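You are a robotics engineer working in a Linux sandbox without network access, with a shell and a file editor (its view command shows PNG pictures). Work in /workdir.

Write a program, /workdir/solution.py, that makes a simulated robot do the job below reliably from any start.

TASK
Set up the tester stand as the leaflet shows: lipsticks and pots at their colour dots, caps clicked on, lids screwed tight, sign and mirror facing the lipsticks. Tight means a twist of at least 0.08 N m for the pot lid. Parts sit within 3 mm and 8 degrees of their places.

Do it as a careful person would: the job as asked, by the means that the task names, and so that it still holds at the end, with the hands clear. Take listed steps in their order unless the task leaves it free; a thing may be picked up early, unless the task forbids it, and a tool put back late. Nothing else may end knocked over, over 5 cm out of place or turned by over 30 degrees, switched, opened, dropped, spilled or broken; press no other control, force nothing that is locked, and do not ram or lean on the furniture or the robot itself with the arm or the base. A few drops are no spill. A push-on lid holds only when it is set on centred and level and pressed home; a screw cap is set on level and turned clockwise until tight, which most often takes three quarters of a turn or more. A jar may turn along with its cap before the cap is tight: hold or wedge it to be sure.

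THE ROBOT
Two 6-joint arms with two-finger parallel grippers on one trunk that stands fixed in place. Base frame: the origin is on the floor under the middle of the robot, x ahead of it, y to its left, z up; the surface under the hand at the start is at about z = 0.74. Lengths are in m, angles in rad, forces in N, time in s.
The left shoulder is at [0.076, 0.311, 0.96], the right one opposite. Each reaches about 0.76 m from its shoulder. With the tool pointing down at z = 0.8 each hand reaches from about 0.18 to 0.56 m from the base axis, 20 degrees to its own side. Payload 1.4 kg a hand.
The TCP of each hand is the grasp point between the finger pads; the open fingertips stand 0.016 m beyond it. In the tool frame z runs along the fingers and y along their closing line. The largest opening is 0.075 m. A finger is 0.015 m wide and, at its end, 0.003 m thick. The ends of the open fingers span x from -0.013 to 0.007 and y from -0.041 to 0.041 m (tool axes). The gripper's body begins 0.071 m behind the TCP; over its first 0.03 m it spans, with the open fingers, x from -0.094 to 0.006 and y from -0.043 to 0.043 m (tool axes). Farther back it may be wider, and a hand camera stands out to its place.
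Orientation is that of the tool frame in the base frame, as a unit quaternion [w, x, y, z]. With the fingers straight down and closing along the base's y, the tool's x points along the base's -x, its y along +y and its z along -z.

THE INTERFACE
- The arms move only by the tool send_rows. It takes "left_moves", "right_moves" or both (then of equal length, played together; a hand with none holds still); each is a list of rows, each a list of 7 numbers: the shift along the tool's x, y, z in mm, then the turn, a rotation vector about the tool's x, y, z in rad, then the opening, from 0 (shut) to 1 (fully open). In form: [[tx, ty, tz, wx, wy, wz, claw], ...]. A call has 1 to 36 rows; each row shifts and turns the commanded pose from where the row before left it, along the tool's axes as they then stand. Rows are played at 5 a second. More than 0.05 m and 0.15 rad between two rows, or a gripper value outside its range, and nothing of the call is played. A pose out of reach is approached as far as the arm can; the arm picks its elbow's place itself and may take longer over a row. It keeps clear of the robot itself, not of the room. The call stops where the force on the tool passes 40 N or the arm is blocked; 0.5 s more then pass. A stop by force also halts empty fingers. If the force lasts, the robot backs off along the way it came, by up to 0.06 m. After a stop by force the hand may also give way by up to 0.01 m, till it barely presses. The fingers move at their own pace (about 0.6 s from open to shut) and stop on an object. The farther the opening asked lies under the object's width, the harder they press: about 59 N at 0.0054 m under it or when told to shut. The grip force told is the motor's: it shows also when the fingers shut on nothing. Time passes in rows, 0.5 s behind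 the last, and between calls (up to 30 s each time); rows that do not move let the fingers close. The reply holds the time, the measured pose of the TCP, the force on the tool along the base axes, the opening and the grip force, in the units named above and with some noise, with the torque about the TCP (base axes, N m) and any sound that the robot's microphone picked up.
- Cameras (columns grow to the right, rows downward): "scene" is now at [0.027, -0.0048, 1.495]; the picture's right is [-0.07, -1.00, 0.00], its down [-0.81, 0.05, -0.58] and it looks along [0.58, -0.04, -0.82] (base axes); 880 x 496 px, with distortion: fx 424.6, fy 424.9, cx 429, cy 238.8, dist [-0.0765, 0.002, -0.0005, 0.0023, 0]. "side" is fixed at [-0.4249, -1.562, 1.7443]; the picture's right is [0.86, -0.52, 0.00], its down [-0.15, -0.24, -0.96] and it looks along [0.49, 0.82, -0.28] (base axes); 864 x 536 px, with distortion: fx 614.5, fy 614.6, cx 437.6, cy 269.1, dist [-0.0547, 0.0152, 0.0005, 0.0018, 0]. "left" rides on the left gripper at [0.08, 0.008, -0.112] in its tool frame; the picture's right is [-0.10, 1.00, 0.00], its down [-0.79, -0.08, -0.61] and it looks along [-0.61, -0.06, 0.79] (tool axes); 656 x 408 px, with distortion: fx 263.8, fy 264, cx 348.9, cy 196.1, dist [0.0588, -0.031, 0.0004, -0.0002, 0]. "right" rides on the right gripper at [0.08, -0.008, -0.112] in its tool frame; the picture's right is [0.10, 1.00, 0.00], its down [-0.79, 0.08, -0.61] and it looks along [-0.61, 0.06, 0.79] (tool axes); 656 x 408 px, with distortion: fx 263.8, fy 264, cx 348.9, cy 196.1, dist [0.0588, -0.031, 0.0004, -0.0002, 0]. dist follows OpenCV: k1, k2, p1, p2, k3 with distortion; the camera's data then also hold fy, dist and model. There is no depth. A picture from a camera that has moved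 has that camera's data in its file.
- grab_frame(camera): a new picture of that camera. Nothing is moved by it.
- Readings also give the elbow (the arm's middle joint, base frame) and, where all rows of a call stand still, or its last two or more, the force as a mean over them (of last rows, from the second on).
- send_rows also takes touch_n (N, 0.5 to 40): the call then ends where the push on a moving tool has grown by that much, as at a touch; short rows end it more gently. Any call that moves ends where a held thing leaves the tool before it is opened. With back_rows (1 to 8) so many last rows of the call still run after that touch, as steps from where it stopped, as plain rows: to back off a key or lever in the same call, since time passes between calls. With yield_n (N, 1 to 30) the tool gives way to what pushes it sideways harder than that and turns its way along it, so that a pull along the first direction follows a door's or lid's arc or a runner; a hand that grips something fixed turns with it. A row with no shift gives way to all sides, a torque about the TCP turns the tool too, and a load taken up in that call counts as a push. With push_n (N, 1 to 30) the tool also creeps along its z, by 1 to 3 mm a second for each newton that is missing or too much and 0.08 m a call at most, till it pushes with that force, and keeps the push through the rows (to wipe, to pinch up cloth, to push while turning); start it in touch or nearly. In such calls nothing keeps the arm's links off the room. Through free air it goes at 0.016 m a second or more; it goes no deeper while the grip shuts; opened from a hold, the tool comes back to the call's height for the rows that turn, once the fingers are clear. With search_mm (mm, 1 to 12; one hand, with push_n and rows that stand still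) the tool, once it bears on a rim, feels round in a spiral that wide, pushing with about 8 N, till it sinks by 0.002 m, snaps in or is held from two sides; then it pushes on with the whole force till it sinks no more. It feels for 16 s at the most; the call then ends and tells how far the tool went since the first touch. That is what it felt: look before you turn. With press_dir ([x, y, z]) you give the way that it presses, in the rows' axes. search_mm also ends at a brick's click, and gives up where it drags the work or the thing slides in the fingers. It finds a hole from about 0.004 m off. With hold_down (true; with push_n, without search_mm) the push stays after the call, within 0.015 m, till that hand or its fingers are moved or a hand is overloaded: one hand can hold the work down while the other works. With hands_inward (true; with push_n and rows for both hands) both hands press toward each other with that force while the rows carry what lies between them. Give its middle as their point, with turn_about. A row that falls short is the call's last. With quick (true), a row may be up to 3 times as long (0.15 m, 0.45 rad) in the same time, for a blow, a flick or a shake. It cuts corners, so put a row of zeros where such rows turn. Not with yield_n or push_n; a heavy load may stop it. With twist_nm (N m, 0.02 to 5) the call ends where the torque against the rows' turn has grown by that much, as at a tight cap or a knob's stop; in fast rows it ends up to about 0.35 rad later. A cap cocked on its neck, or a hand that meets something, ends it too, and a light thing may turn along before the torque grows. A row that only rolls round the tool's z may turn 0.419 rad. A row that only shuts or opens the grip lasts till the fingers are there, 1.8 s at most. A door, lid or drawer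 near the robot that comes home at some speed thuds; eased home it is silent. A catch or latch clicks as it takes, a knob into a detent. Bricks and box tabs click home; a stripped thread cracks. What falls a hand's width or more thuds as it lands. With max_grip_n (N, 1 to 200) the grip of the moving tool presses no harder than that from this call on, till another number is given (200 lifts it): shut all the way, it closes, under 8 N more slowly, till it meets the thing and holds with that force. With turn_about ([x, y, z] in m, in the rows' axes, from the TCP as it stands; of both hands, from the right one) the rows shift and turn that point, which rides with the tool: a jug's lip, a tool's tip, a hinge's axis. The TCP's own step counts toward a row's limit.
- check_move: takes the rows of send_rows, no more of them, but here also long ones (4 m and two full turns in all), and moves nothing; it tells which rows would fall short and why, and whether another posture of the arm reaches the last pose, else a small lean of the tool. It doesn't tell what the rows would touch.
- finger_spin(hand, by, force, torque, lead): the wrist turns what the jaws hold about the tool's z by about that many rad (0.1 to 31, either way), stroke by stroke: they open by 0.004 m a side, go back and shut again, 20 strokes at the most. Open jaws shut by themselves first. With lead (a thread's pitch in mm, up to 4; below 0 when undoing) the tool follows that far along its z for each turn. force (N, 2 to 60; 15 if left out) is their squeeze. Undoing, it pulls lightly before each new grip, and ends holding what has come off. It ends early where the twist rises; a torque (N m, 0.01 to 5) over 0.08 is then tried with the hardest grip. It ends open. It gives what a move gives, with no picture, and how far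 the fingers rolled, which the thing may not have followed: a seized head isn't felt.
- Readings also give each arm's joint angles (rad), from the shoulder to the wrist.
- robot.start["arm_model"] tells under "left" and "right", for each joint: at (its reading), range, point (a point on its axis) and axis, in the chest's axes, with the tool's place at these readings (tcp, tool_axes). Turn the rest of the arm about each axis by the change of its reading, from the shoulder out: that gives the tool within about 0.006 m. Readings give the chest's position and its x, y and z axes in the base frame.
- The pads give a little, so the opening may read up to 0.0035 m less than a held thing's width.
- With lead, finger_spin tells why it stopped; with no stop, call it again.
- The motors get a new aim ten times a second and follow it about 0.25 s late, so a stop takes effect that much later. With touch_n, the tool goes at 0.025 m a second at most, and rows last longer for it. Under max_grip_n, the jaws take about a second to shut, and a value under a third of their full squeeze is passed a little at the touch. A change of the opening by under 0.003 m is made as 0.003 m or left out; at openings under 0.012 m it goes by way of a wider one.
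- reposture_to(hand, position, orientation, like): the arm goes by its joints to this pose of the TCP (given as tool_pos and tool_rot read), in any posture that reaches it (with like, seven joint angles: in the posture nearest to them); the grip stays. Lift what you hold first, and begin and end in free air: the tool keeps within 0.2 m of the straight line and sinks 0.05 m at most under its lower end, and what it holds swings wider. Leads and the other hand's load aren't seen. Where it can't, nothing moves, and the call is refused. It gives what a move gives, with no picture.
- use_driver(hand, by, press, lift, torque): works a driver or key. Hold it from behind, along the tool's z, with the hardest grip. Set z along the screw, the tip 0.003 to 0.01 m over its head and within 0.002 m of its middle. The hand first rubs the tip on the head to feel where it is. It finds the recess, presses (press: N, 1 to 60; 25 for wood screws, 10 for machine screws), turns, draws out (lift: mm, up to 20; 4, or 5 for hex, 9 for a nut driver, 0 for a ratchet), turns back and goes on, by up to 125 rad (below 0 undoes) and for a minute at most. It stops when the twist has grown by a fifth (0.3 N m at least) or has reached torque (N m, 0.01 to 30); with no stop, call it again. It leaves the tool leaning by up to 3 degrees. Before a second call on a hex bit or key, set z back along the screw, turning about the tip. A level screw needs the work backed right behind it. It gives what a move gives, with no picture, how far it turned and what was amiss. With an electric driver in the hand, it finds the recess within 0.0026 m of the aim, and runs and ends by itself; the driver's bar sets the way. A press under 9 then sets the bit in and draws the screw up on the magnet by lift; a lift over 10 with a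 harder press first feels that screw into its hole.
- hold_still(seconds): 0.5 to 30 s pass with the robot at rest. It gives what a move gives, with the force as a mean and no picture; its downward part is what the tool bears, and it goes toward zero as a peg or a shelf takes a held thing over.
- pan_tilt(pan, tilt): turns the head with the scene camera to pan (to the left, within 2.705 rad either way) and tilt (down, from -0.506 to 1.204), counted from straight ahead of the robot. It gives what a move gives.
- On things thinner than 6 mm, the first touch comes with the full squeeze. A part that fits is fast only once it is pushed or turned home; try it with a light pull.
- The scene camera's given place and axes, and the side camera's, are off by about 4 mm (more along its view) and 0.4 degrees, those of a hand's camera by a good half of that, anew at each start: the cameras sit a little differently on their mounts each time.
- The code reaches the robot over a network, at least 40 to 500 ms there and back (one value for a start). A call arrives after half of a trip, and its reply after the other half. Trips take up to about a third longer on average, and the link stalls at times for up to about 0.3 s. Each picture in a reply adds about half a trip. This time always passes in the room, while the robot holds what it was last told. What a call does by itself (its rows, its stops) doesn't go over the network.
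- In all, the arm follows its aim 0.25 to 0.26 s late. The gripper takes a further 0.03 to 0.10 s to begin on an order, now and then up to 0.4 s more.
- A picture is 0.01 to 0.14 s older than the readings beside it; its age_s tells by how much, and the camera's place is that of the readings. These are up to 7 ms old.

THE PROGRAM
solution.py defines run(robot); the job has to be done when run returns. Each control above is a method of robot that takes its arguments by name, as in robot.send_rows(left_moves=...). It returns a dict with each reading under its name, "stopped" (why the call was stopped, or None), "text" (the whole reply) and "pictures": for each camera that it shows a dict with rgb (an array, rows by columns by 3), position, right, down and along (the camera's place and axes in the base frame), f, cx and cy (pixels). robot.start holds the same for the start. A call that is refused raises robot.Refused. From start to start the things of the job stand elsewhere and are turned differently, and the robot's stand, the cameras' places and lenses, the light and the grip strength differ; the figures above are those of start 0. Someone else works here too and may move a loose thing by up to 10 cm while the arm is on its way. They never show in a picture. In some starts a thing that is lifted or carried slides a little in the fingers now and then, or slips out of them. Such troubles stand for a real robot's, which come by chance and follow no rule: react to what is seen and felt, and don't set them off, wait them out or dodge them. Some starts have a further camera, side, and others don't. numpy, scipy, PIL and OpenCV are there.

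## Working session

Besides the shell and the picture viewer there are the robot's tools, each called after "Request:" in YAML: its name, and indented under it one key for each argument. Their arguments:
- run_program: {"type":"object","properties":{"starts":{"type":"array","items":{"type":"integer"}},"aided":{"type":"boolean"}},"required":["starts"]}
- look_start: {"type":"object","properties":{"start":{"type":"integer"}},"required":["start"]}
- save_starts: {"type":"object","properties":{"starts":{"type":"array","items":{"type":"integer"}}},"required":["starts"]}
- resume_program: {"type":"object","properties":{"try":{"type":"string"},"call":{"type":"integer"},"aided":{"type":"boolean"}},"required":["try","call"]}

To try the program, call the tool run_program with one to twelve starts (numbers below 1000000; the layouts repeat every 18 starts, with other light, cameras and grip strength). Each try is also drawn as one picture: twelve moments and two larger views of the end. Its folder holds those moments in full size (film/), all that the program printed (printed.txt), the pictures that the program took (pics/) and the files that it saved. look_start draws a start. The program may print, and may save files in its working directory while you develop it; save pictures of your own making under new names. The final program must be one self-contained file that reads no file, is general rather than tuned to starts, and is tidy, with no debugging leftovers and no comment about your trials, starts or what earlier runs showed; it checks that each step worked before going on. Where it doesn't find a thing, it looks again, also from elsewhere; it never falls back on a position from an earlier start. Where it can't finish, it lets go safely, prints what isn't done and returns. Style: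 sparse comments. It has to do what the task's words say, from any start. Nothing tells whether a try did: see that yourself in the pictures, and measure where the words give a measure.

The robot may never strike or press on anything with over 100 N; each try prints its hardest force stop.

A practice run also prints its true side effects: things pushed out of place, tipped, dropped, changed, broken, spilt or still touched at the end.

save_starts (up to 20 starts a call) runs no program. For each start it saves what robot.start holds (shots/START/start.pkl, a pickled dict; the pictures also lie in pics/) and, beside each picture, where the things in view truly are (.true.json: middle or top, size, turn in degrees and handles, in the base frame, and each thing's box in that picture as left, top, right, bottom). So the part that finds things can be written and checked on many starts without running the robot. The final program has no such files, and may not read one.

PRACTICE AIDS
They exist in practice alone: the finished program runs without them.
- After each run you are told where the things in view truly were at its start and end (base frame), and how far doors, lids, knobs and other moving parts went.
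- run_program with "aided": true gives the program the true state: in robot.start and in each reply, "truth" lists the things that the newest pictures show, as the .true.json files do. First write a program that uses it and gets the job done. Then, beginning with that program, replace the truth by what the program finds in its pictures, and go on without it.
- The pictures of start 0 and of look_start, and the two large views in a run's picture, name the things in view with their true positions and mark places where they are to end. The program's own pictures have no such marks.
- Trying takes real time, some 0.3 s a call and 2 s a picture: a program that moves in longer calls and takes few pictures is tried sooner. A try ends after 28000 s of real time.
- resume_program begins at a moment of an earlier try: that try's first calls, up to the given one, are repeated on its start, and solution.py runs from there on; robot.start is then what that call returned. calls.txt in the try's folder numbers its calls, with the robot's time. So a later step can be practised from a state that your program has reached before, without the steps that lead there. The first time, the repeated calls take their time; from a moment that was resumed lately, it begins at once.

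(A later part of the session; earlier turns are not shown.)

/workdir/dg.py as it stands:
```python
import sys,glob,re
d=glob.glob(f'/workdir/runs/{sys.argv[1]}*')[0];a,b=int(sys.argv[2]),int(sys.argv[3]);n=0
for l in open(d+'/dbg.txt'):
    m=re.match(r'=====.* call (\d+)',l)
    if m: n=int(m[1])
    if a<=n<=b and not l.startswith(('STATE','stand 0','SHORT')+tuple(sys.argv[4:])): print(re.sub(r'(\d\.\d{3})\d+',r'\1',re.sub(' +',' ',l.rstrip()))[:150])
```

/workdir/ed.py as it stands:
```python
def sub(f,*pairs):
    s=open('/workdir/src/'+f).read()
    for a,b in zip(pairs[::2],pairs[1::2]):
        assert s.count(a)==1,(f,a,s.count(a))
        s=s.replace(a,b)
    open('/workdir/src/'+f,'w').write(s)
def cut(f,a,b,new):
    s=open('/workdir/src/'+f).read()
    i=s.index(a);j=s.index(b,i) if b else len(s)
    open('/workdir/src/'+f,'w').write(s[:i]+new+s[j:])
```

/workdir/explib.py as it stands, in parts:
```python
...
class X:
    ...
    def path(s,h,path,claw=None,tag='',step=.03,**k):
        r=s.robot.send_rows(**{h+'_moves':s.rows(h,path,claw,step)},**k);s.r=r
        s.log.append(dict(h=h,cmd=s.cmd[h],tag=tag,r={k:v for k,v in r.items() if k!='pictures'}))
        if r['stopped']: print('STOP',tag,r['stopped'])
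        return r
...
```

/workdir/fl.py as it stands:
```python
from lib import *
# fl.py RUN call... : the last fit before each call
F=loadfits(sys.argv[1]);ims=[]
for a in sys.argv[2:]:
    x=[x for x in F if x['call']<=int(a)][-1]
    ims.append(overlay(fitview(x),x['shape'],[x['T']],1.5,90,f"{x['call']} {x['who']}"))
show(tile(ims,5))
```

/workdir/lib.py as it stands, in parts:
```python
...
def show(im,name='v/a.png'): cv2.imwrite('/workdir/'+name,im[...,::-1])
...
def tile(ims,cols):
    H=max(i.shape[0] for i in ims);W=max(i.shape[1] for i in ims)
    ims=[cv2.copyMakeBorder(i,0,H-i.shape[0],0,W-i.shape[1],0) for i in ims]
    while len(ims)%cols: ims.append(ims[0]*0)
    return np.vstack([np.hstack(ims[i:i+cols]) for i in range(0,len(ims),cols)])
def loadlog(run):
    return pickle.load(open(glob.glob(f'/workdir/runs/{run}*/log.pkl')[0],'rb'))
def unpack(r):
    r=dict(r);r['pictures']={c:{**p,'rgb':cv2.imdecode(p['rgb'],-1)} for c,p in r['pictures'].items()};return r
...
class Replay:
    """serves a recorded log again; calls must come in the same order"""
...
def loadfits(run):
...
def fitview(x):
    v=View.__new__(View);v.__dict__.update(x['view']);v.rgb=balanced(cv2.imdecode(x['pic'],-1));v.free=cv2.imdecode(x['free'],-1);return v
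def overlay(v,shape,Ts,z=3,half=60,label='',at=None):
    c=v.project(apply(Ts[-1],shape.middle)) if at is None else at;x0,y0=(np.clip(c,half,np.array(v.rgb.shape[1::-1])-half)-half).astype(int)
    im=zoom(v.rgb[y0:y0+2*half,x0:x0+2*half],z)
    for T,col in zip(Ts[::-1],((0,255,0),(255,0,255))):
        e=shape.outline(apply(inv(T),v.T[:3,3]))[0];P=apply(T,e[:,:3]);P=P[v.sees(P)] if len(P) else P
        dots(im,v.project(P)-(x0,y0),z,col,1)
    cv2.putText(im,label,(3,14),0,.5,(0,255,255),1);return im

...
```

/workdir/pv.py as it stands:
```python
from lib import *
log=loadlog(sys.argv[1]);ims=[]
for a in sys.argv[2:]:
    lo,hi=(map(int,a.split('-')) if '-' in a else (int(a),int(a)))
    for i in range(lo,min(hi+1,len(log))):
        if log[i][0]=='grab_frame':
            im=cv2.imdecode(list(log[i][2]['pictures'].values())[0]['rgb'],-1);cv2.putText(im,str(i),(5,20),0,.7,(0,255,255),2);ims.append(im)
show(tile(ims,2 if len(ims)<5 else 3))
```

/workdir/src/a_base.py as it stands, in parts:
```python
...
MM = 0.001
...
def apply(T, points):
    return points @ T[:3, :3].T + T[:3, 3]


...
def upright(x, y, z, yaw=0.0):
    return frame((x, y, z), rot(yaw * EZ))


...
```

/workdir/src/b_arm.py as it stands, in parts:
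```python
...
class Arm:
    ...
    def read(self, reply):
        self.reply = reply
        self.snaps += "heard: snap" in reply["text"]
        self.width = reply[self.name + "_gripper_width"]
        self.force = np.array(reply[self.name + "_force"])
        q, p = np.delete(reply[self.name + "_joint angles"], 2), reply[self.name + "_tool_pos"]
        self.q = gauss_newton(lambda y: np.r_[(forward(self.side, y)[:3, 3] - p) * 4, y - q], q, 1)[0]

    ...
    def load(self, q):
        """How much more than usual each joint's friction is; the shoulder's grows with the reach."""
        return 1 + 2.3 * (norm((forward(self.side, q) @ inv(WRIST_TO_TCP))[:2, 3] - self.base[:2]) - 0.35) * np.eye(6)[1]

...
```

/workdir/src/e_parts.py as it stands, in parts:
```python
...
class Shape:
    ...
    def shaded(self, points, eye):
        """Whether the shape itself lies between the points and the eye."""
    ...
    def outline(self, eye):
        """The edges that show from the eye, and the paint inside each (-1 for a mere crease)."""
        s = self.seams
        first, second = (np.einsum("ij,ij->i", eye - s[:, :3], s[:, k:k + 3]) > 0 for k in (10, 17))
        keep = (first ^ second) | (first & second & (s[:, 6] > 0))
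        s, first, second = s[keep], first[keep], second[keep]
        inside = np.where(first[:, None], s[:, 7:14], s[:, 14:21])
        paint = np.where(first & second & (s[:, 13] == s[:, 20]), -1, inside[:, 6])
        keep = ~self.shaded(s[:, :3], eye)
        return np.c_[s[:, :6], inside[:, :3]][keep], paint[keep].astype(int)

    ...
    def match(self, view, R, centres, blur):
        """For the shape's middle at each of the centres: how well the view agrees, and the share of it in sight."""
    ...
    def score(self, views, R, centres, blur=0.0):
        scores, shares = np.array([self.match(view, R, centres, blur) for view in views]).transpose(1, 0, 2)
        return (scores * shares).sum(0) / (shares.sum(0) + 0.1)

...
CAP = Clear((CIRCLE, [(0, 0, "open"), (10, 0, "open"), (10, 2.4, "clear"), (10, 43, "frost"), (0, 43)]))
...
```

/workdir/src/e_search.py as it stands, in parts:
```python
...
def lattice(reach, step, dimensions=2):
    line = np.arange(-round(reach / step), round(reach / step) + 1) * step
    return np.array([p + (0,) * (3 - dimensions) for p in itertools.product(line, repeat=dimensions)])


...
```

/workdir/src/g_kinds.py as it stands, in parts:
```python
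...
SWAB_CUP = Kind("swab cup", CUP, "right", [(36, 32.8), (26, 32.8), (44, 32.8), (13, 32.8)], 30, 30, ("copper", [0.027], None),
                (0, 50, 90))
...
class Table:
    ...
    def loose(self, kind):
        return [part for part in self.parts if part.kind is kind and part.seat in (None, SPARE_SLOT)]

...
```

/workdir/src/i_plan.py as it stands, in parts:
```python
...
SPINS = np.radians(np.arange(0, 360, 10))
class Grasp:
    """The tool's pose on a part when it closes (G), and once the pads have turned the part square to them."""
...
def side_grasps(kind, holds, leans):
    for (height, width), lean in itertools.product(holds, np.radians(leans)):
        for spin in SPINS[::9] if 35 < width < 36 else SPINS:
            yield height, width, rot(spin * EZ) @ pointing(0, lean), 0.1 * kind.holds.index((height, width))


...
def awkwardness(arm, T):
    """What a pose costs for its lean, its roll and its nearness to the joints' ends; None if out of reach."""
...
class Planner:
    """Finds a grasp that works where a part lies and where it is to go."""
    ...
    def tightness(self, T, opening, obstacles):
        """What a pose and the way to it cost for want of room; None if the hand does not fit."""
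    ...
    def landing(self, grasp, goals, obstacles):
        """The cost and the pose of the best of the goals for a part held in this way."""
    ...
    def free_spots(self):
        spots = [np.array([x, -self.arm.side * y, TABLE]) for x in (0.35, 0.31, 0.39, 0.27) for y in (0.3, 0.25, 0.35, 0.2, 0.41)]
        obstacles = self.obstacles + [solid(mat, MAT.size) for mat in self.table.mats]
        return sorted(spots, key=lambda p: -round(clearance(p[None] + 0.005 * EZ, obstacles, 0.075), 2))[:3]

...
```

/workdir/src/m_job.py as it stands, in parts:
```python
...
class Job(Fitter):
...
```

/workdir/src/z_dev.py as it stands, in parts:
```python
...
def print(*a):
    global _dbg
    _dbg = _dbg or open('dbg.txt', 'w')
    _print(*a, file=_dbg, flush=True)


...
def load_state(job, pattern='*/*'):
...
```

```bash
cd /workdir; python dg.py 040_start3 1070 1091 | head -30; python dg.py 040_start10 869 876 | head -20;  python dg.py 040_start10 982 1034 found| head -50; python dg.py 040_start3 420 423 found | head; cat src/i_plan.py
```

```text
===== cap left call 1070 2276.6
spot 1 cap 0.65 0.68 [ 0. -1. 0.]
take cap 2.66 False lean -110.0 skew 0.0 0.034 0.02
sharpen 0.7 1.0 [-1. 2. -0.103]
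sharpen 0.23 1.0 [-6. 4. -0.182]
miss [ 1.9 -9.2 0.2 -2.5 -0.9 -1.1]
sharpen 0.59 1.0 [ 8. -5. 0.216]
sharpen 0.34 1.0 [ 5. -3. 0.173]
miss [-1.3 7.9 0.3 0.5 3.1 -6.2]
width 0.019 14.4
hold 0.37 [-0.9 -0. -0.3 0. -0. 0. ]
SETBACK a pose is out of reach call 1085
SETBACK a pose is out of reach call 1087
SETBACK a pose is out of reach call 1088
SETBACK a pose is out of reach call 1089
SETBACK a pose is out of reach call 1090
SETBACK a pose is out of reach call 1091
SETBACK a pose is out of reach call 1092
===== cap left call 869 1451.7
spot 1 cap 0.79 0.79 [ 1. -1. 0.]
take cap 1.85 False lean -90.0 skew 0.0 0.034 0.028
sharpen 0.51 1.0 [-1. 0. 0.032]
SETBACK a pose is out of reach call 876
found sign 0.57 [0.66 0.190 0.796 ] [0. 0. 1.]
found cap 0.81 [0.579 0.277 0.756] [0.78 0.62 0. ]
found cap 0.6 [0.627 0.075 0.75 ] [-0.5 -0.87 0. ]
found cap 0.68 [0.578 0.211 0.756] [ 0.41 -0.91 0. ]
===== cap left call 982 1662.7
spot 1 cap 0.75 0.76 [-7. 3. 0.]
REFUSED reposture_to it found no way there; nothing moved
SETBACK the arm was stopped on its way: the arm fell short call 987
===== cap left call 999 1693.8
spot 1 cap 0.72 0.72 [-3. 1. 0.]
take cap 3.32 False lean -50.0 skew 0.0 0.034 0.035
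sharpen 0.47 0.88 [0. 0. 0.]
sharpen 0.33 0.62 [3. 1. 1.149]
miss [ 1.5 5.7 4.1 -67.1 -5.3 -56.6]
SETBACK a pose is out of reach call 1006
===== cap left call 1019 1735.6
spot 1 cap 0.71 0.74 [ 1. -3. 0.]
take cap 3.31 False lean 135.0 skew 0.0 0.051 0.021
sharpen 0.5 0.93 [2. 0. 1.015]
sharpen 0.24 0.89 [ 1. -6. 3.563]
miss [-9.3 -2.1 -1. 2.2 -7.1 -2.6]
sharpen 0.5 1.0 [-4. 2. -2.504]
sharpen 0.44 0.89 [ 0. -5. 2.59]
miss [-6.7 -1.8 -2.2 -4.3 -8.2 1.9]
width 0.046 15.3
SETBACK the grip missed the cap call 1034
===== swab cup right call 420 909.3
spot 1 swab cup 0.55 0.54 [0. 3. 0.]
take swab cup 2.95 False lean -45.0 skew 0.0 0.047 0.036
SETBACK a pose is out of reach call 423
# ---------------------------------------------------------------- choosing grasps

SPINS = np.radians(np.arange(0, 360, 10))


class Grasp:
    """The tool's pose on a part when it closes (G), and once the pads have turned the part square to them."""

    def __init__(self, height, width, R, cost=0.0, skew=np.zeros(3), depth=6, aside=np.zeros(3)):
        lower = max(depth * -R[2, 2] + 6 * abs(R[2, 0]) - 6, 0)
        self.pad = (height + lower) * MM * EZ + aside
        self.square = frame(self.pad - R[:, 2] * (16 - depth) * MM, R)
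        self.G = frame(self.pad, rot(skew)) @ frame(-self.pad) @ self.square
        self.height, self.width, self.cost, self.skew = height * MM, width * MM, cost, norm(skew)
        self.opening = round(self.width + 0.014 + 0.02 * self.skew, 3)
        self.key = (height, width, *R[2].round(2))


def side_grasps(kind, holds, leans):
    for (height, width), lean in itertools.product(holds, np.radians(leans)):
        for spin in SPINS[::9] if 35 < width < 36 else SPINS:
            yield height, width, rot(spin * EZ) @ pointing(0, lean), 0.1 * kind.holds.index((height, width))


def cramped_grasps(kind, R):
    """Grasps on a lying part that are shallow or askew, and those from end to end."""
    leans = [*range(-140, -39, 10), *range(40, 141, 10)]
    ends = [(kind.shape.size[2] / MM / 2, kind.shape.size[2] / MM, rot(spin * EZ) @ rot(np.pi / 2 * EY) @ rot(roll * EZ), 0.3)
            for spin in SPINS for roll in (np.pi / 2, -np.pi / 2)] if kind is CAPS else []
    for height, width, axes, cost in [*side_grasps(kind, kind.holds, leans), *ends]:
        if R[2] @ axes[:, 2] < -0.54 and abs(R[2] @ axes[:, 1]) < 0.4:
            for skew, depth in itertools.product((0, -0.2, 0.2) + (-0.45, 0.45) * bool(width < 40), (6, 3.5)):
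                yield height, width, axes, cost + 1.5 * abs(skew) + 0.1 * (6 - depth), R[2] * skew, depth
                if width > 40 and depth < 6:
                    yield height, width, axes, cost + 1.5 * abs(skew) + 0.8, R[2] * skew, depth, R[2] * 0.005


def plate_grasps(kind):
    """A plate is pinched near enough to one end for the camera to see it; at a slant if an upright hand falls short."""
    for lean, spin, slant in itertools.product(np.radians(range(-10, 11, 5)), (0, np.pi), np.radians(range(-32, 33, 2))):
        aside = -np.cos(spin) * max(kind.shape.size[0] / 2 - 0.055, 0)
        yield 87, 4, rot(spin * EZ) @ pointing(0, lean), 4 * abs(slant) + 2 * abs(lean), slant * EX, 6, aside * EX


def way_out(T):
    return unit(EZ - T[:3, 2])


def awkwardness(arm, T):
    """What a pose costs for its lean, its roll and its nearness to the joints' ends; None if out of reach."""
    q = arm.joints(T) if T[2, 2] < -0.54 else None
    if q is None or arm.joints(shifted(T, 0.018 * EZ)) is None:
        return None
    margin = min((q - Q_LOW).min(), (Q_HIGH - q).min())
    return (np.arccos(min(-T[2, 2], 1)) + 0.15 * abs(q[5]) + 0.1 * abs(q[4] - np.pi / 2) + 4 * max(0.08 - margin, 0)
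            + max(1.05 - q[2], 0))


class Planner:
    """Finds a grasp that works where a part lies and where it is to go."""

    def __init__(self, table, arm, part):
        self.table, self.arm, self.part, self.kind = table, arm, part, part.kind
        self.obstacles = table.obstacles(part)

    def tightness(self, T, opening, obstacles):
        """What a pose and the way to it cost for want of room; None if the hand does not fit."""
        points = apply(T, hand_points(opening))
        over = points[:, 2] - level(self.table.mats, points)
        if over.min() < 1.5 * MM or over[hand_points(opening)[:, 2] < -0.02].min() < 6 * MM:
            return None
        gap = 0.009
        for back in (0, 0.012, 0.028, 0.05):
            gap = min(gap, clearance(points + way_out(T) * back, obstacles, 0.009))
            if gap < 2 * MM:
                return None
        q, over = self.arm.joints(T), self.arm.joints(shifted(T, 0.07 * EZ))
        room = min(self.arm.room(q), self.arm.room(q if over is None else over))
        if room < 0.015 or clearance(apply(self.arm.model(np.r_[q[:5], 0], 0), WRIST_POINTS), obstacles) < 0.012:
            return None
        return 14000 * (0.009 - gap) ** 2 + 25 * (0.05 - room) + 1.2 * self.table.failed_at(T)

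    def landing(self, grasp, goals, obstacles):
        """The cost and the pose of the best of the goals for a part held in this way."""
        options = [(awkwardness(self.arm, goal @ grasp.square), goal) for goal in goals]
        best = None
        for cost, goal in sorted((pair for pair in options if pair[0] is not None), key=lambda pair: pair[0])[:14]:
            if best and best[0] < cost + 0.05:
                break
            tight = self.tightness(goal @ grasp.square, round(grasp.width + 0.009, 3), obstacles)
            if tight is not None and (not best or cost + tight < best[0]):
                best = cost + tight, goal
        return best

    def transfer(self, T, ways, goals, obstacles):
        """The cheapest of cost, grasp and goal for the part at T; goals gives the poses to try for a grasp."""
        grasps = [Grasp(*way) for way in ways if T[2, :3] @ way[2][:, 2] < -0.54]
        options = [(awkwardness(self.arm, T @ grasp.G), grasp) for grasp in grasps]
        options = sorted(((cost + grasp.cost, grasp) for cost, grasp in options if cost is not None), key=lambda pair: pair[0])
        best, landings = None, {}
        for cost, grasp in options:
            key = grasp.key, self.kind in HOLDERS and grasp.square[1, 1] > 0
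            if best and best[0] < cost + min(landing[0] for landing in landings.values() if landing) + 0.05:
                break
            if landings.get(key, True) is None:
                continue
            tight = self.tightness(T @ grasp.G, grasp.opening, self.obstacles)
            if tight is None or tight > 0.3:
                narrow = self.tightness(T @ grasp.G, round(grasp.opening - 0.006, 3), self.obstacles)
                if narrow is not None and (tight is None or narrow + 0.2 < tight):
                    tight, grasp.opening = narrow + 0.2, round(grasp.opening - 0.006, 3)
            if tight is None:
                continue
            if T is self.part.T:
                tight += 0.6 * (1 - self.table.in_sight(self.part, (T @ grasp.G @ self.arm.mount)[:3, 3]))
            if key not in landings:
                landings[key] = self.landing(grasp, goals(grasp), obstacles)
            if landings[key] and (not best or cost + tight + landings[key][0] < best[0]):
                best = cost + tight + landings[key][0], grasp
        landing = best and self.landing(best[1], goals(best[1]), obstacles)
        return landing and (*best, landing[1])

    def to_seat(self, seat):
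        kind = self.kind
        spins = [0] if kind in HOLDERS else SPINS[::2] if kind.shape.round else SPINS[::9]
        ways = plate_grasps(kind) if kind in HOLDERS else side_grasps(kind, kind.holds[:1], range(-kind.lean, kind.lean + 1, 5))
        beneath = seat.beneath and self.table.sitter(seat.beneath)

        def goals(grasp):
            return [self.table.stand @ seat.T @ upright(0, 0, seat.depth - seat.reach(grasp), spin) for spin in spins]

        return self.transfer(self.part.T, ways, goals, self.table.obstacles(self.part, beneath))

    def free_spots(self):
        spots = [np.array([x, -self.arm.side * y, TABLE]) for x in (0.35, 0.31, 0.39, 0.27) for y in (0.3, 0.25, 0.35, 0.2, 0.41)]
        obstacles = self.obstacles + [solid(mat, MAT.size) for mat in self.table.mats]
        return sorted(spots, key=lambda p: -round(clearance(p[None] + 0.005 * EZ, obstacles, 0.075), 2))[:3]

    def to_upright(self, T):
        goals = [upright(*p, spin) for p in self.free_spots() for spin in SPINS[::2]]
        leans = range(-20, 46, 5) if T[2, 2] > 0.9 else range(-50, 56, 5)
        return self.transfer(T, side_grasps(self.kind, self.kind.holds, leans), lambda grasp: goals, self.obstacles)

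    def lying_poses(self):
        """Poses in which the part may be laid down near the robot, and whether it can be stood up from there."""
        shape, known = self.kind.shape, self.table.handy
        for spot, turn in itertools.product(self.free_spots(), (120, -120, 180, 100, -100, 145, -145, 60, -60, 25, -25)):
            R = attitude(heading(spot - self.arm.base) + np.radians(turn), np.pi / 2)
            T, key = posed(shape, spot + shape.height(R) * EZ, R), (*shape.size, *spot, turn)
            if key not in known:
                known[key] = abs(turn) > 90 and bool(self.to_upright(T))
            yield T, known[key]

    def to_lying(self):
        plain = list(side_grasps(self.kind, self.kind.holds, [*range(-140, -49, 10), *range(50, 141, 10)]))
        for wanted, ways in itertools.product((True, False), (plain, list(cramped_grasps(self.kind, self.part.T[:3, :3])))):
            poses = [T for T, handy in self.lying_poses() if handy == wanted]
            found = self.transfer(self.part.T, ways, lambda grasp: [T @ upright(0, 0, 0, -heading(grasp.square[:3, 2])) for T in poses],
                                  self.obstacles)
            if found:
                return found[0] + 1.5 * (not wanted), *found[1:]
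        return None

    def plan(self, seat):
        """The next move of the part toward its seat: cost, grasp, goal, and whether that is the seat."""
        found = self.to_seat(seat)
        if found:
            return *found, True
        if self.kind not in HOLDERS:
            found = self.to_upright(self.part.T)
            if self.part.T[2, 2] < 0.9 and (not found or found[0] > 2.6):
                lying = self.to_lying()
                found = lying if not found or lying and lying[0] < found[0] and self.part.T[0, 3] > 0.42 else found
        return found and (found[0] + 1, *found[1:], False)
```

```bash
cd /workdir; python - <<'E'
from lib import *
for run,cs in (('040_start3',(423,1079,1082,1085)),('040_start10',(876,986,987,1006,1030,1033))):
    log=loadlog(run)
    for c in cs:
        r=log[c][2];h='right' if c==423 else 'left'
        print(run,c,log[c][0],r.get(h+'_joint angles'),r.get(h+'_tool_pos'),r.get(h+'_force'),[l[:200] for l in r['text'].split('\n') if 'out of reach' in l])
E
python fl.py 040_start3 1077 1079 1081 1083 1085; cp v/a.png v/b.png;  python fl.py 040_start10 1004 1006 1026 1028 1032; python - <<'E'
import cv2,numpy as np
a,b=cv2.imread('/workdir/v/b.png'),cv2.imread('/workdir/v/a.png');cv2.imwrite('/workdir/v/a.png',np.vstack([a,b]))
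E
```

```text
040_start3 423 grab_frame None None None []
040_start3 1079 grab_frame None None None []
040_start3 1082 send_rows [0.08, 0.824, 0.0, 1.684, 0.274, 1.773, -2.007] [0.569, 0.3316, 0.7694] [-5.0, 1.0, 2.0] []
040_start3 1085 grab_frame None None None []
040_start10 876 grab_frame None None None []
040_start10 986 grab_frame None None None []
040_start10 987 send_rows [0.08, -0.504, 0.0, 2.571, 0.705, 1.642, -0.211] [0.2439, 0.3063, 0.8889] [-2.9, 2.0, -1.8] ["left hand out of reach, approached as far as the arm can: row 10 (row 10: the arm would meet the robot's body; short by 0.004 m and 0.105 rad)"]
040_start10 1006 grab_frame None None None []
040_start10 1030 grab_frame None None None []
040_start10 1033 send_rows [0.365, 1.129, 0.0, 1.072, 0.284, 1.377, -0.248] [0.6172, 0.0639, 0.7619] [-2.3, 1.1, 1.5] []
```

View /workdir/v/a.png

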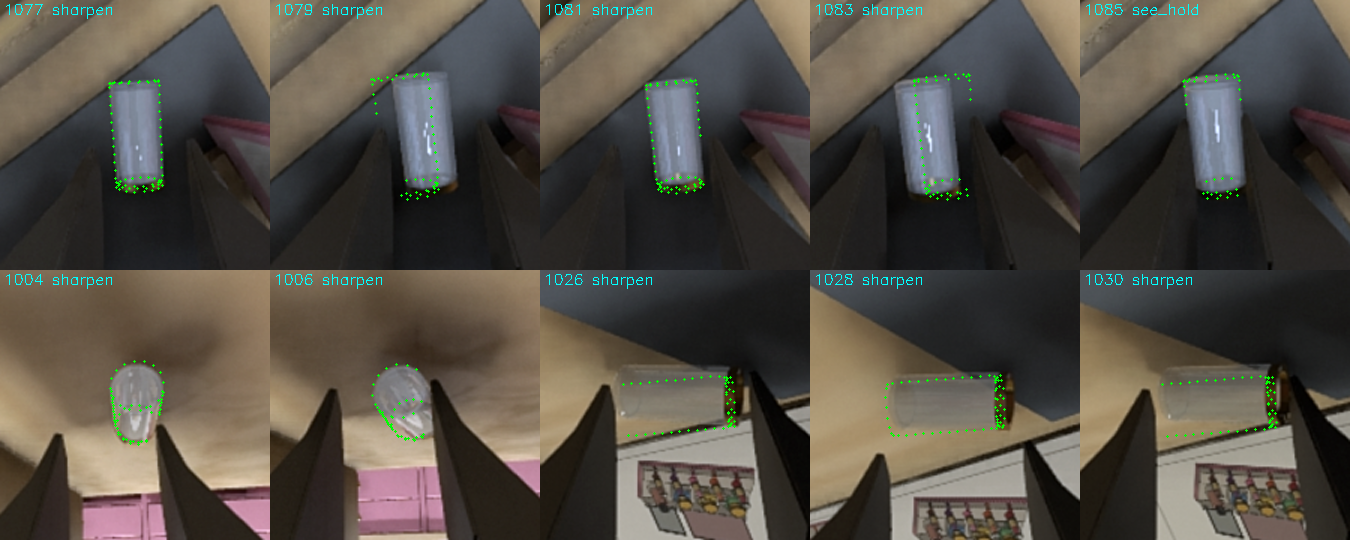

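```bash
cd /workdir; sed -n 176,182p src/e_parts.py; cat > t27.py <<'E'
from lib import *
F=loadfits('040_start3');ims=[]
for c in (1079,1083):
    x=[x for x in F if x['call']<=c][-1];v=fitview(x);T=x['T0'];R=T[:3,:3];cen=apply(T,CAP.middle)
    ax=v.tool[:3,1];sh=np.arange(-10,11)*MM
    sc,fr=CAP.match(v,R,cen+sh[:,None]*ax,0);print(sc.round(2),fr.round(2))
    im=overlay(v,CAP,[T],3,90,str(c));ims.append(im)
    v.rgb=v.rgb//2+v.rgb//2*v.free[...,None];ims.append(overlay(v,CAP,[T],3,90,str(c)))
show(tile(ims,4))
E
python t27.py
```

```text
    def rim(self, view, paints, uv, gap):
        tones = [tone(sample(view.rgb, uv + k * gap)) for k in (-2, -0.7, 0, 0.7, 2)]
        warm = np.array([warmth for _, warmth in tones])
        ring = np.clip((warm[1:4].max(0) - (warm[0] + warm[4]) / 2) / 0.06 - 0.3, -0.3, 1)
        return np.where(paints == PAINT["gold"], ring, sheen(tone(sample(view.rgb, uv + gap)), tone(sample(view.rgb, uv - gap))))

[ 0.29  0.1   0.21  0.25  0.22  0.23  0.13  0.15  0.13 -0.07  0.01 -0.04  0.09  0.02 -0.07 -0.05  0.02  0.18  0.06 -0.01 -0.03] [0.72 0.72 0.72 0.75 0.75 0.81 0.81 0.84 0.94 1.   1.   1.   1.   1.   1.   1.   0.91 0.88 0.78 0.78 0.78]
[ 0.07  0.28  0.29  0.22  0.1   0.18  0.13  0.14 -0.03  0.05  0.03  0.09  0.07  0.06 -0.03  0.12  0.32  0.18 -0.04 -0.    0.17] [0.78 0.78 0.81 0.88 0.94 1.   1.   1.   1.   1.   1.   1.   0.88 0.84 0.81 0.75 0.75 0.75 0.72 0.75 0.72]
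```

View /workdir/v/a.png

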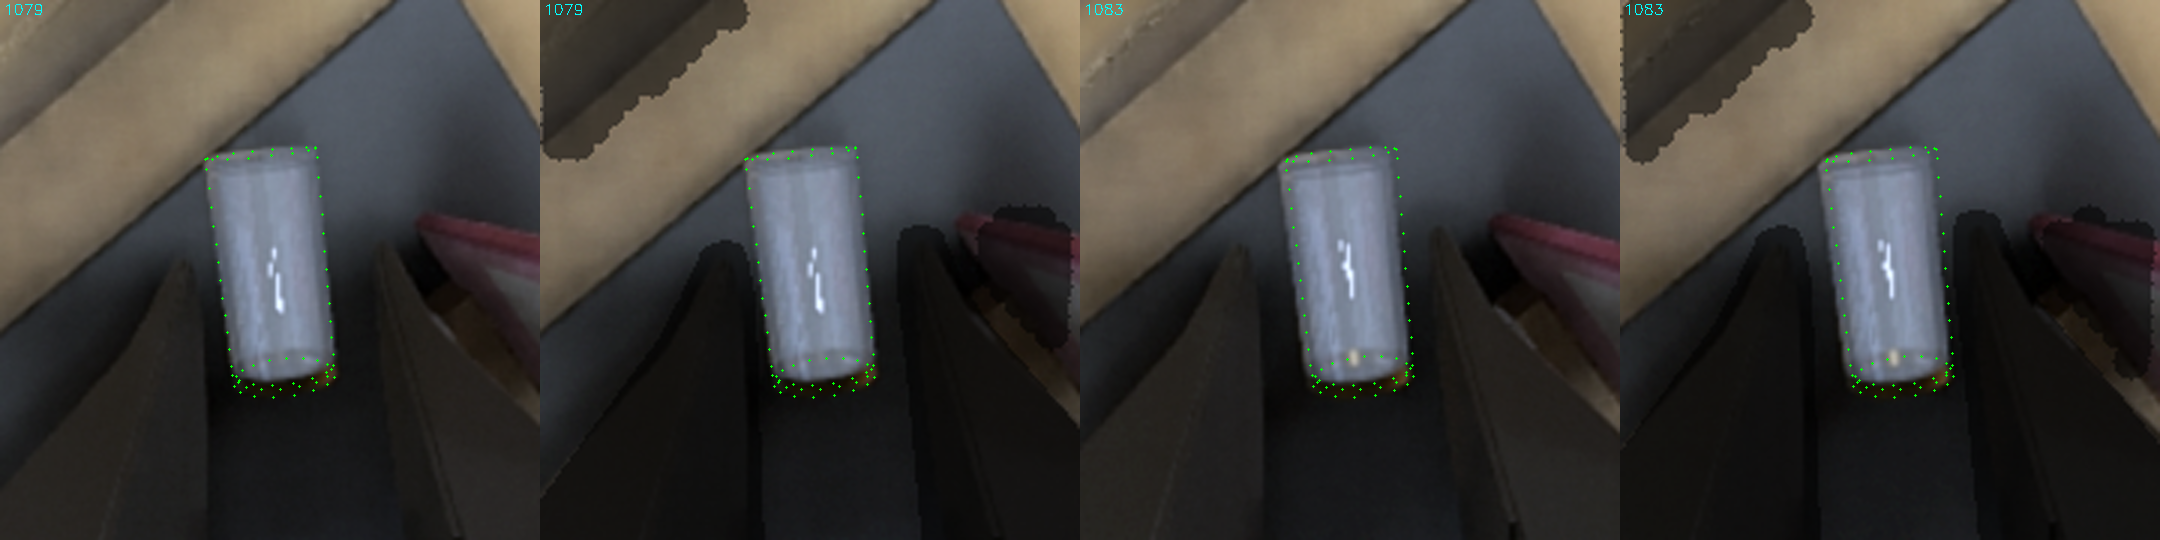

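```bash
cd /workdir; cat > t28.py <<'E'
from lib import *
out=[]
for run in ('040_start3','040_start8','040_start10'):
    for x in loadfits(run):
        v=fitview(x);T=x['T0'] ;sh=x['shape']
        out.append((run,x['call'],x['who'],x['name'].split()[-1],max(sh.score([v],T[:3,:3],apply(T,sh.middle)+lattice(.002,.001)).max(),sh.score([v],x['T'][:3,:3],apply(x['T'],sh.middle)[None])[0])))
pickle.dump(out,open(sys.argv[1],'wb'))
E
python t28.py o1.pkl; python - <<'E'
from ed import *
sub('e_parts.py',"""        keep = ~self.shaded(s[:, :3], eye)
        return np.c_[s[:, :6], inside[:, :3]][keep], paint[keep].astype(int)""","""        inward = inside[:, :3] - 0.3 * inside[:, 3:6] * (first ^ second)[:, None]
        keep = ~self.shaded(s[:, :3], eye)
        return np.c_[s[:, :6], inward][keep], paint[keep].astype(int)""")
E
python t28.py o2.pkl; python - <<'E'
import pickle,numpy as np,collections
a,b=pickle.load(open('o1.pkl','rb')),pickle.load(open('o2.pkl','rb'));G=collections.defaultdict(list)
for x,y in zip(a,b):G[x[2],x[3]].append((x[4],y[4]))
for k,v in sorted(G.items()):
    v=np.array(v);print(k,len(v),np.percentile(v[:,0],(0,10,50)).round(2),np.percentile(v[:,1],(0,10,50)).round(2))
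E
```

```text
('see_hold', 'cap') 31 [0.22 0.3  0.45] [0.24 0.34 0.48]
('see_hold', 'cup') 23 [0.2  0.25 0.34] [0.21 0.25 0.34]
('see_hold', 'lid') 30 [0.23 0.35 0.41] [0.23 0.35 0.41]
('see_hold', 'lipstick') 96 [0.19 0.31 0.37] [0.19 0.31 0.37]
('see_hold', 'pot') 37 [0.19 0.23 0.3 ] [0.19 0.23 0.3 ]
('sharpen', 'cap') 83 [0.21 0.3  0.54] [0.21 0.39 0.58]
('sharpen', 'cup') 22 [0.23 0.27 0.36] [0.28 0.28 0.36]
('sharpen', 'lid') 27 [0.01 0.43 0.5 ] [0.01 0.47 0.52]
('sharpen', 'lipstick') 48 [0.28 0.38 0.46] [0.28 0.38 0.47]
('sharpen', 'mirror') 8 [0.3  0.3  0.34] [0.3  0.3  0.34]
('sharpen', 'pot') 20 [0.31 0.36 0.38] [0.31 0.36 0.38]
('sharpen', 'sign') 8 [0.25 0.3  0.35] [0.25 0.3  0.35]
('shows_in', 'cup') 3 [0.29 0.29 0.29] [0.33 0.33 0.33]
('shows_in', 'lipstick') 15 [0.34 0.38 0.44] [0.34 0.38 0.44]
('shows_in', 'mirror') 3 [0.32 0.34 0.41] [0.32 0.34 0.41]
('shows_in', 'pot') 9 [0.32 0.36 0.47] [0.31 0.36 0.47]
('shows_in', 'sign') 8 [0.   0.05 0.09] [0.   0.05 0.09]
```

```bash
cd /workdir; grep -n "cup" runs/040_start9/dbg.txt | head -20 | cut -c1-150; python dg.py 040_start9 401 419 | head -20; python pv.py 040_start9 401-408 460-472
```

```text
26:found swab cup 0.32 [ 0.458  -0.03    0.7738] [-0.08 -0.79  0.6 ]
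189:===== swab cup right call 401 782.0
190:spot 1 swab cup 0.08 0.19 [ 3.     -3.     -2.9931]
191:spot 3 swab cup 0.06 0.17 [-6.     -9.      1.5766]
192:SETBACK the swab cup is not where it was call 408
194:found swab cup 0.46 [ 0.706  -0.471   0.7744] [0. 0. 1.]
196:SETBACK no swab cup is in sight and in reach call 420
221:found swab cup 0.53 [ 0.712  -0.471   0.7744] [0. 0. 1.]
223:SETBACK no swab cup is in sight and in reach call 472
224:found swab cup 0.55 [ 0.712  -0.471   0.7744] [0. 0. 1.]
226:SETBACK no swab cup is in sight and in reach call 485
227:found swab cup 0.48 [ 0.712  -0.47    0.7744] [0. 0. 1.]
229:SETBACK no swab cup is in sight and in reach call 498
230:found swab cup 0.55 [ 0.712  -0.47    0.7744] [0. 0. 1.]
232:SETBACK no swab cup is in sight and in reach call 510
840:found swab cup 0.51 [ 0.712  -0.47    0.7744] [0. 0. 1.]
869:SETBACK no swab cup is in sight and in reach call 1421
870:found swab cup 0.57 [ 0.713  -0.47    0.7744] [0. 0. 1.]
872:SETBACK no swab cup is in sight and in reach call 1435
873:found swab cup 0.58 [ 0.712  -0.47    0.7744] [0. 0. 1.]
===== swab cup right call 401 782.0
spot 1 swab cup 0.08 0.19 [ 3. -3. -2.993]
spot 3 swab cup 0.06 0.17 [-6. -9. 1.576]
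SETBACK the swab cup is not where it was call 408
found mirror 0.53 [ 0.654 -0.417 0.796 ] [0. 0. 1.]
found swab cup 0.46 [ 0.706 -0.471 0.774] [0. 0. 1.]
SETBACK no swab cup is in sight and in reach call 420
```

View /workdir/v/a.png

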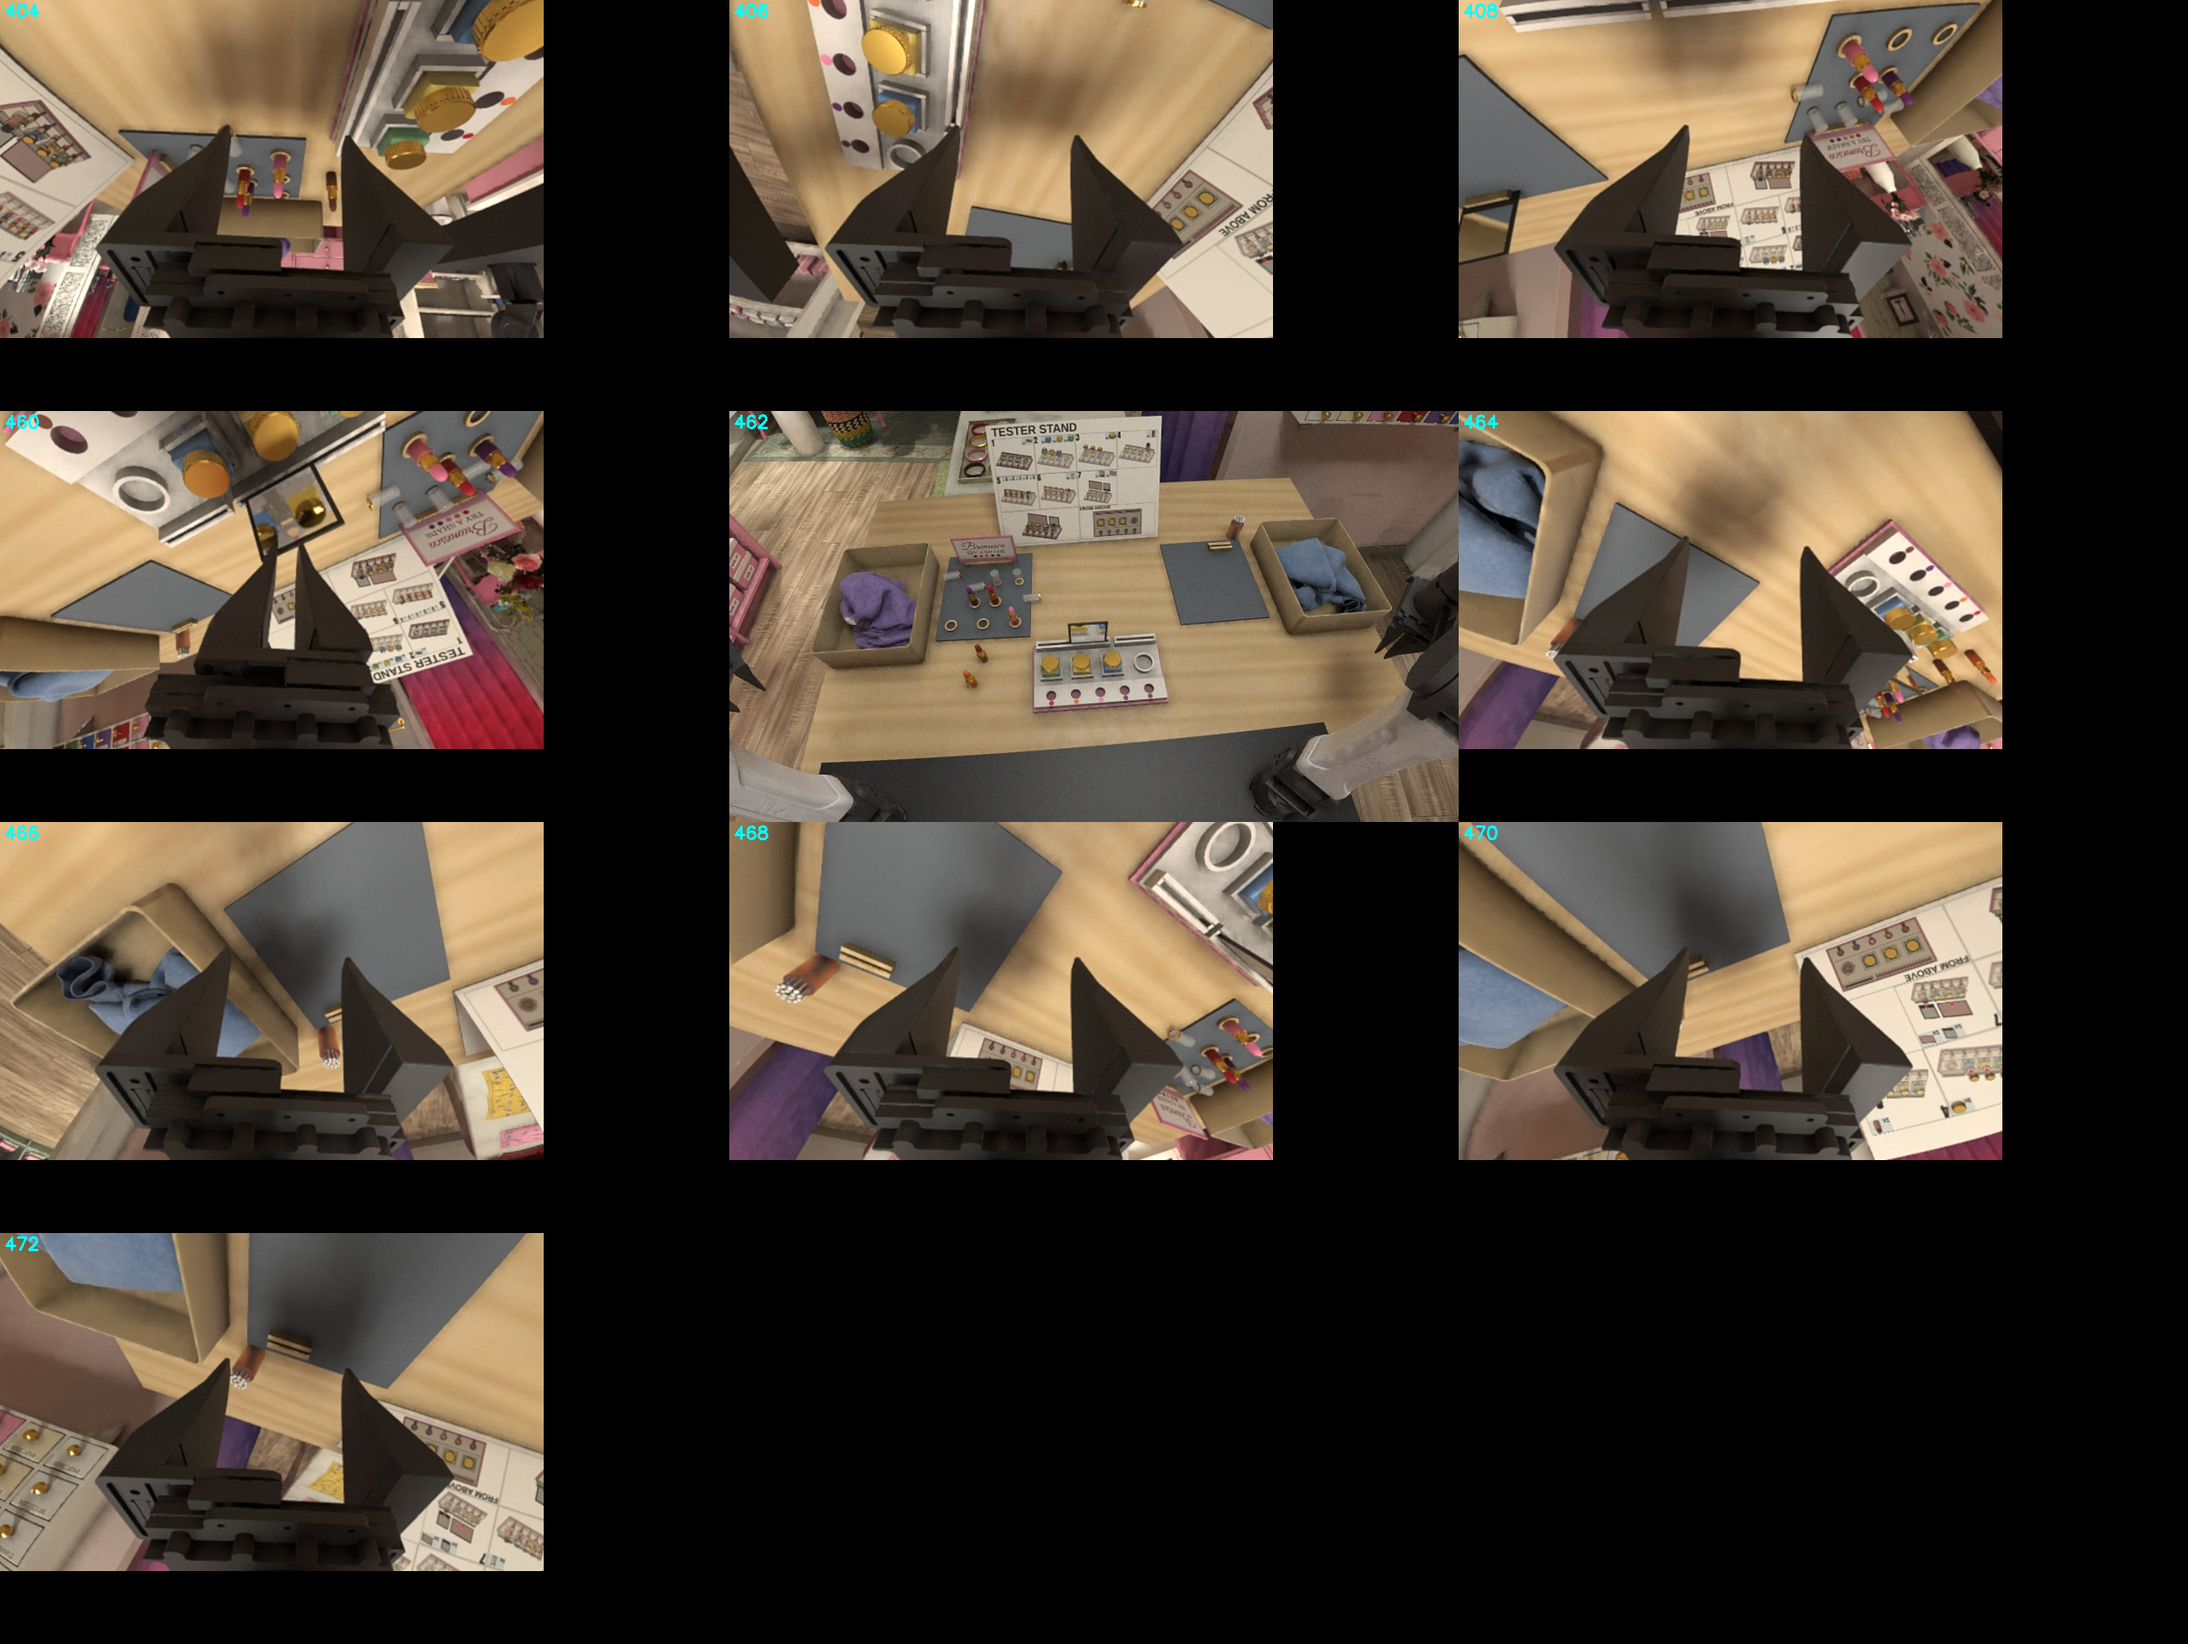

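```bash
cd /workdir; cat t12.py | head -30; cat > st.py <<'E'
from lib import *
exec(open('/workdir/src/z_dev.py').read().split('def load_state')[1].split('_fit_shape')[0].join(['def load_state','']))
def stateat(run,call):
    d=glob.glob(f'/workdir/runs/{run}*')[0];log=loadlog(run);n=call
    while 'left_joint angles' not in log[n][2]: n-=1
    r=Replay(log);r.start=unpack(log[n][2]);r.i=call;job=Job(r);load_state(job,os.path.basename(d)+'/c%04d'%call);return job
E
cat > t29.py <<'E'
from st import *
job=stateat('040_start9',472);t=job.table;arm=job.arms['right'];part=t.loose(SWAB_CUP)[0];P=Planner(t,arm,part)
for lean in range(-60,61,5):
    out=[]
    for way in side_grasps(SWAB_CUP,SWAB_CUP.holds,[lean]):
        g=Grasp(*way);c=awkwardness(arm,part.T@g.G)
        if c is not None:
            goals=[upright(*p,spin) for p in P.free_spots() for spin in SPINS[::2]]
            l=P.landing(g,goals,P.obstacles)
            out.append((way[0],round(c,2),P.tightness(part.T@g.G,g.opening,P.obstacles),l and round(l[0],2)))
    print(lean,out[:6])
E
python t29.py
```

```text
from lib import *
import builtins
def table_for(s,quiet=True):
    d=loadsurvey(s);fn=f'v/table{s}.pkl'
    t=Table(d['stand']);t.see_fixtures(d['views'][0])
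    if os.path.exists(fn):
        for name,T in pickle.load(open(fn,'rb')): t.parts.append(Part([k for k in KINDS if k.name==name][0],T))
    else:
        t.identify(d['views'],KINDS);pickle.dump([(p.kind.name,p.T) for p in t.parts],open(fn,'wb'))
    return t
if __name__=='__main__':
  for s in map(int,sys.argv[1:]):
    t=table_for(s);t.place_stand(upright(.335,-.05 if s!=11 else -.01,TABLE,-np.pi/2))
    arms={h:Arm(FakeStart(start(0)),h) for h in('left','right')};out=[];t0=time.time()
    for seats in STEPS:
        seats=list(seats);fails=0
        while seats and fails<len(seats):
            seat=seats[0];arm=arms[seat.kind.hand]
            plans=[(Planner(t,arm,p).plan(seat),p) for p in t.loose(seat.kind)]
            plans=sorted([x for x in plans if x[0]],key=lambda x:x[0][0])
            sp=[SPARE_SLOT,STEPS[-1][0]][seat.kind.hand=='left']
            if not plans and seat.kind in (SWAB_CUP,CAPS) and not t.sitter(sp):
                pl=t.loose(sp.kind)[0];x=Planner(t,arm,pl).plan(sp);pl.T=t.stand@sp.T;pl.seat=sp;out.append('PARK'+str(x and round(x[0],1)));continue
            if not plans: seats.append(seats.pop(0));fails+=1;continue
            plan,p=plans[0];o=seat.kind.name.split()[0][:4]
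            for k in range(5):
                cost,g,goal,final=plan;o+=f"({np.degrees(np.arctan2(-g.square[2,0],-g.square[2,2])):.0f}"+('E' if g.width>.04 else '')+(f"p{np.degrees(g.skew):.0f}" if g.skew else '')+('n' if g.opening-g.width<.01 else '')+f" {cost:.1f})"
                p.T=goal
                if final: p.T=t.stand@seat.T;p.seat=seat;break
                plan=Planner(t,arm,p).plan(seat)
LOADED /workdir/runs/040_start9/c0472.state 0.03504956560581329
-60 []
-55 []
-50 []
-45 []
-40 []
-35 []
-30 []
-25 []
-20 []
-15 []
-10 []
-5 []
0 []
5 []
10 []
15 []
20 []
25 []
30 []
35 []
40 []
45 []
50 [(36, np.float64(1.41), None, np.float64(1.05)), (36, np.float64(1.57), np.float64(0.0), np.float64(1.09)), (36, np.float64(1.24), np.float64(0.20215722354808888), np.float64(1.05)), (36, np.float64(1.24), None, np.float64(1.09)), (26, np.float64(1.4), None, np.float64(1.05)), (26, np.float64(1.55), np.float64(0.0), np.float64(1.09))]
55 [(36, np.float64(1.19), None, np.float64(1.15)), (36, np.float64(1.37), None, np.float64(1.2)), (36, np.float64(1.41), np.float64(0.0), np.float64(1.15)), (36, np.float64(1.2), np.float64(0.0), np.float64(1.2)), (36, np.float64(1.1), np.float64(0.06916134963198704), np.float64(1.15)), (36, np.float64(1.1), None, np.float64(1.2))]
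60 []
```

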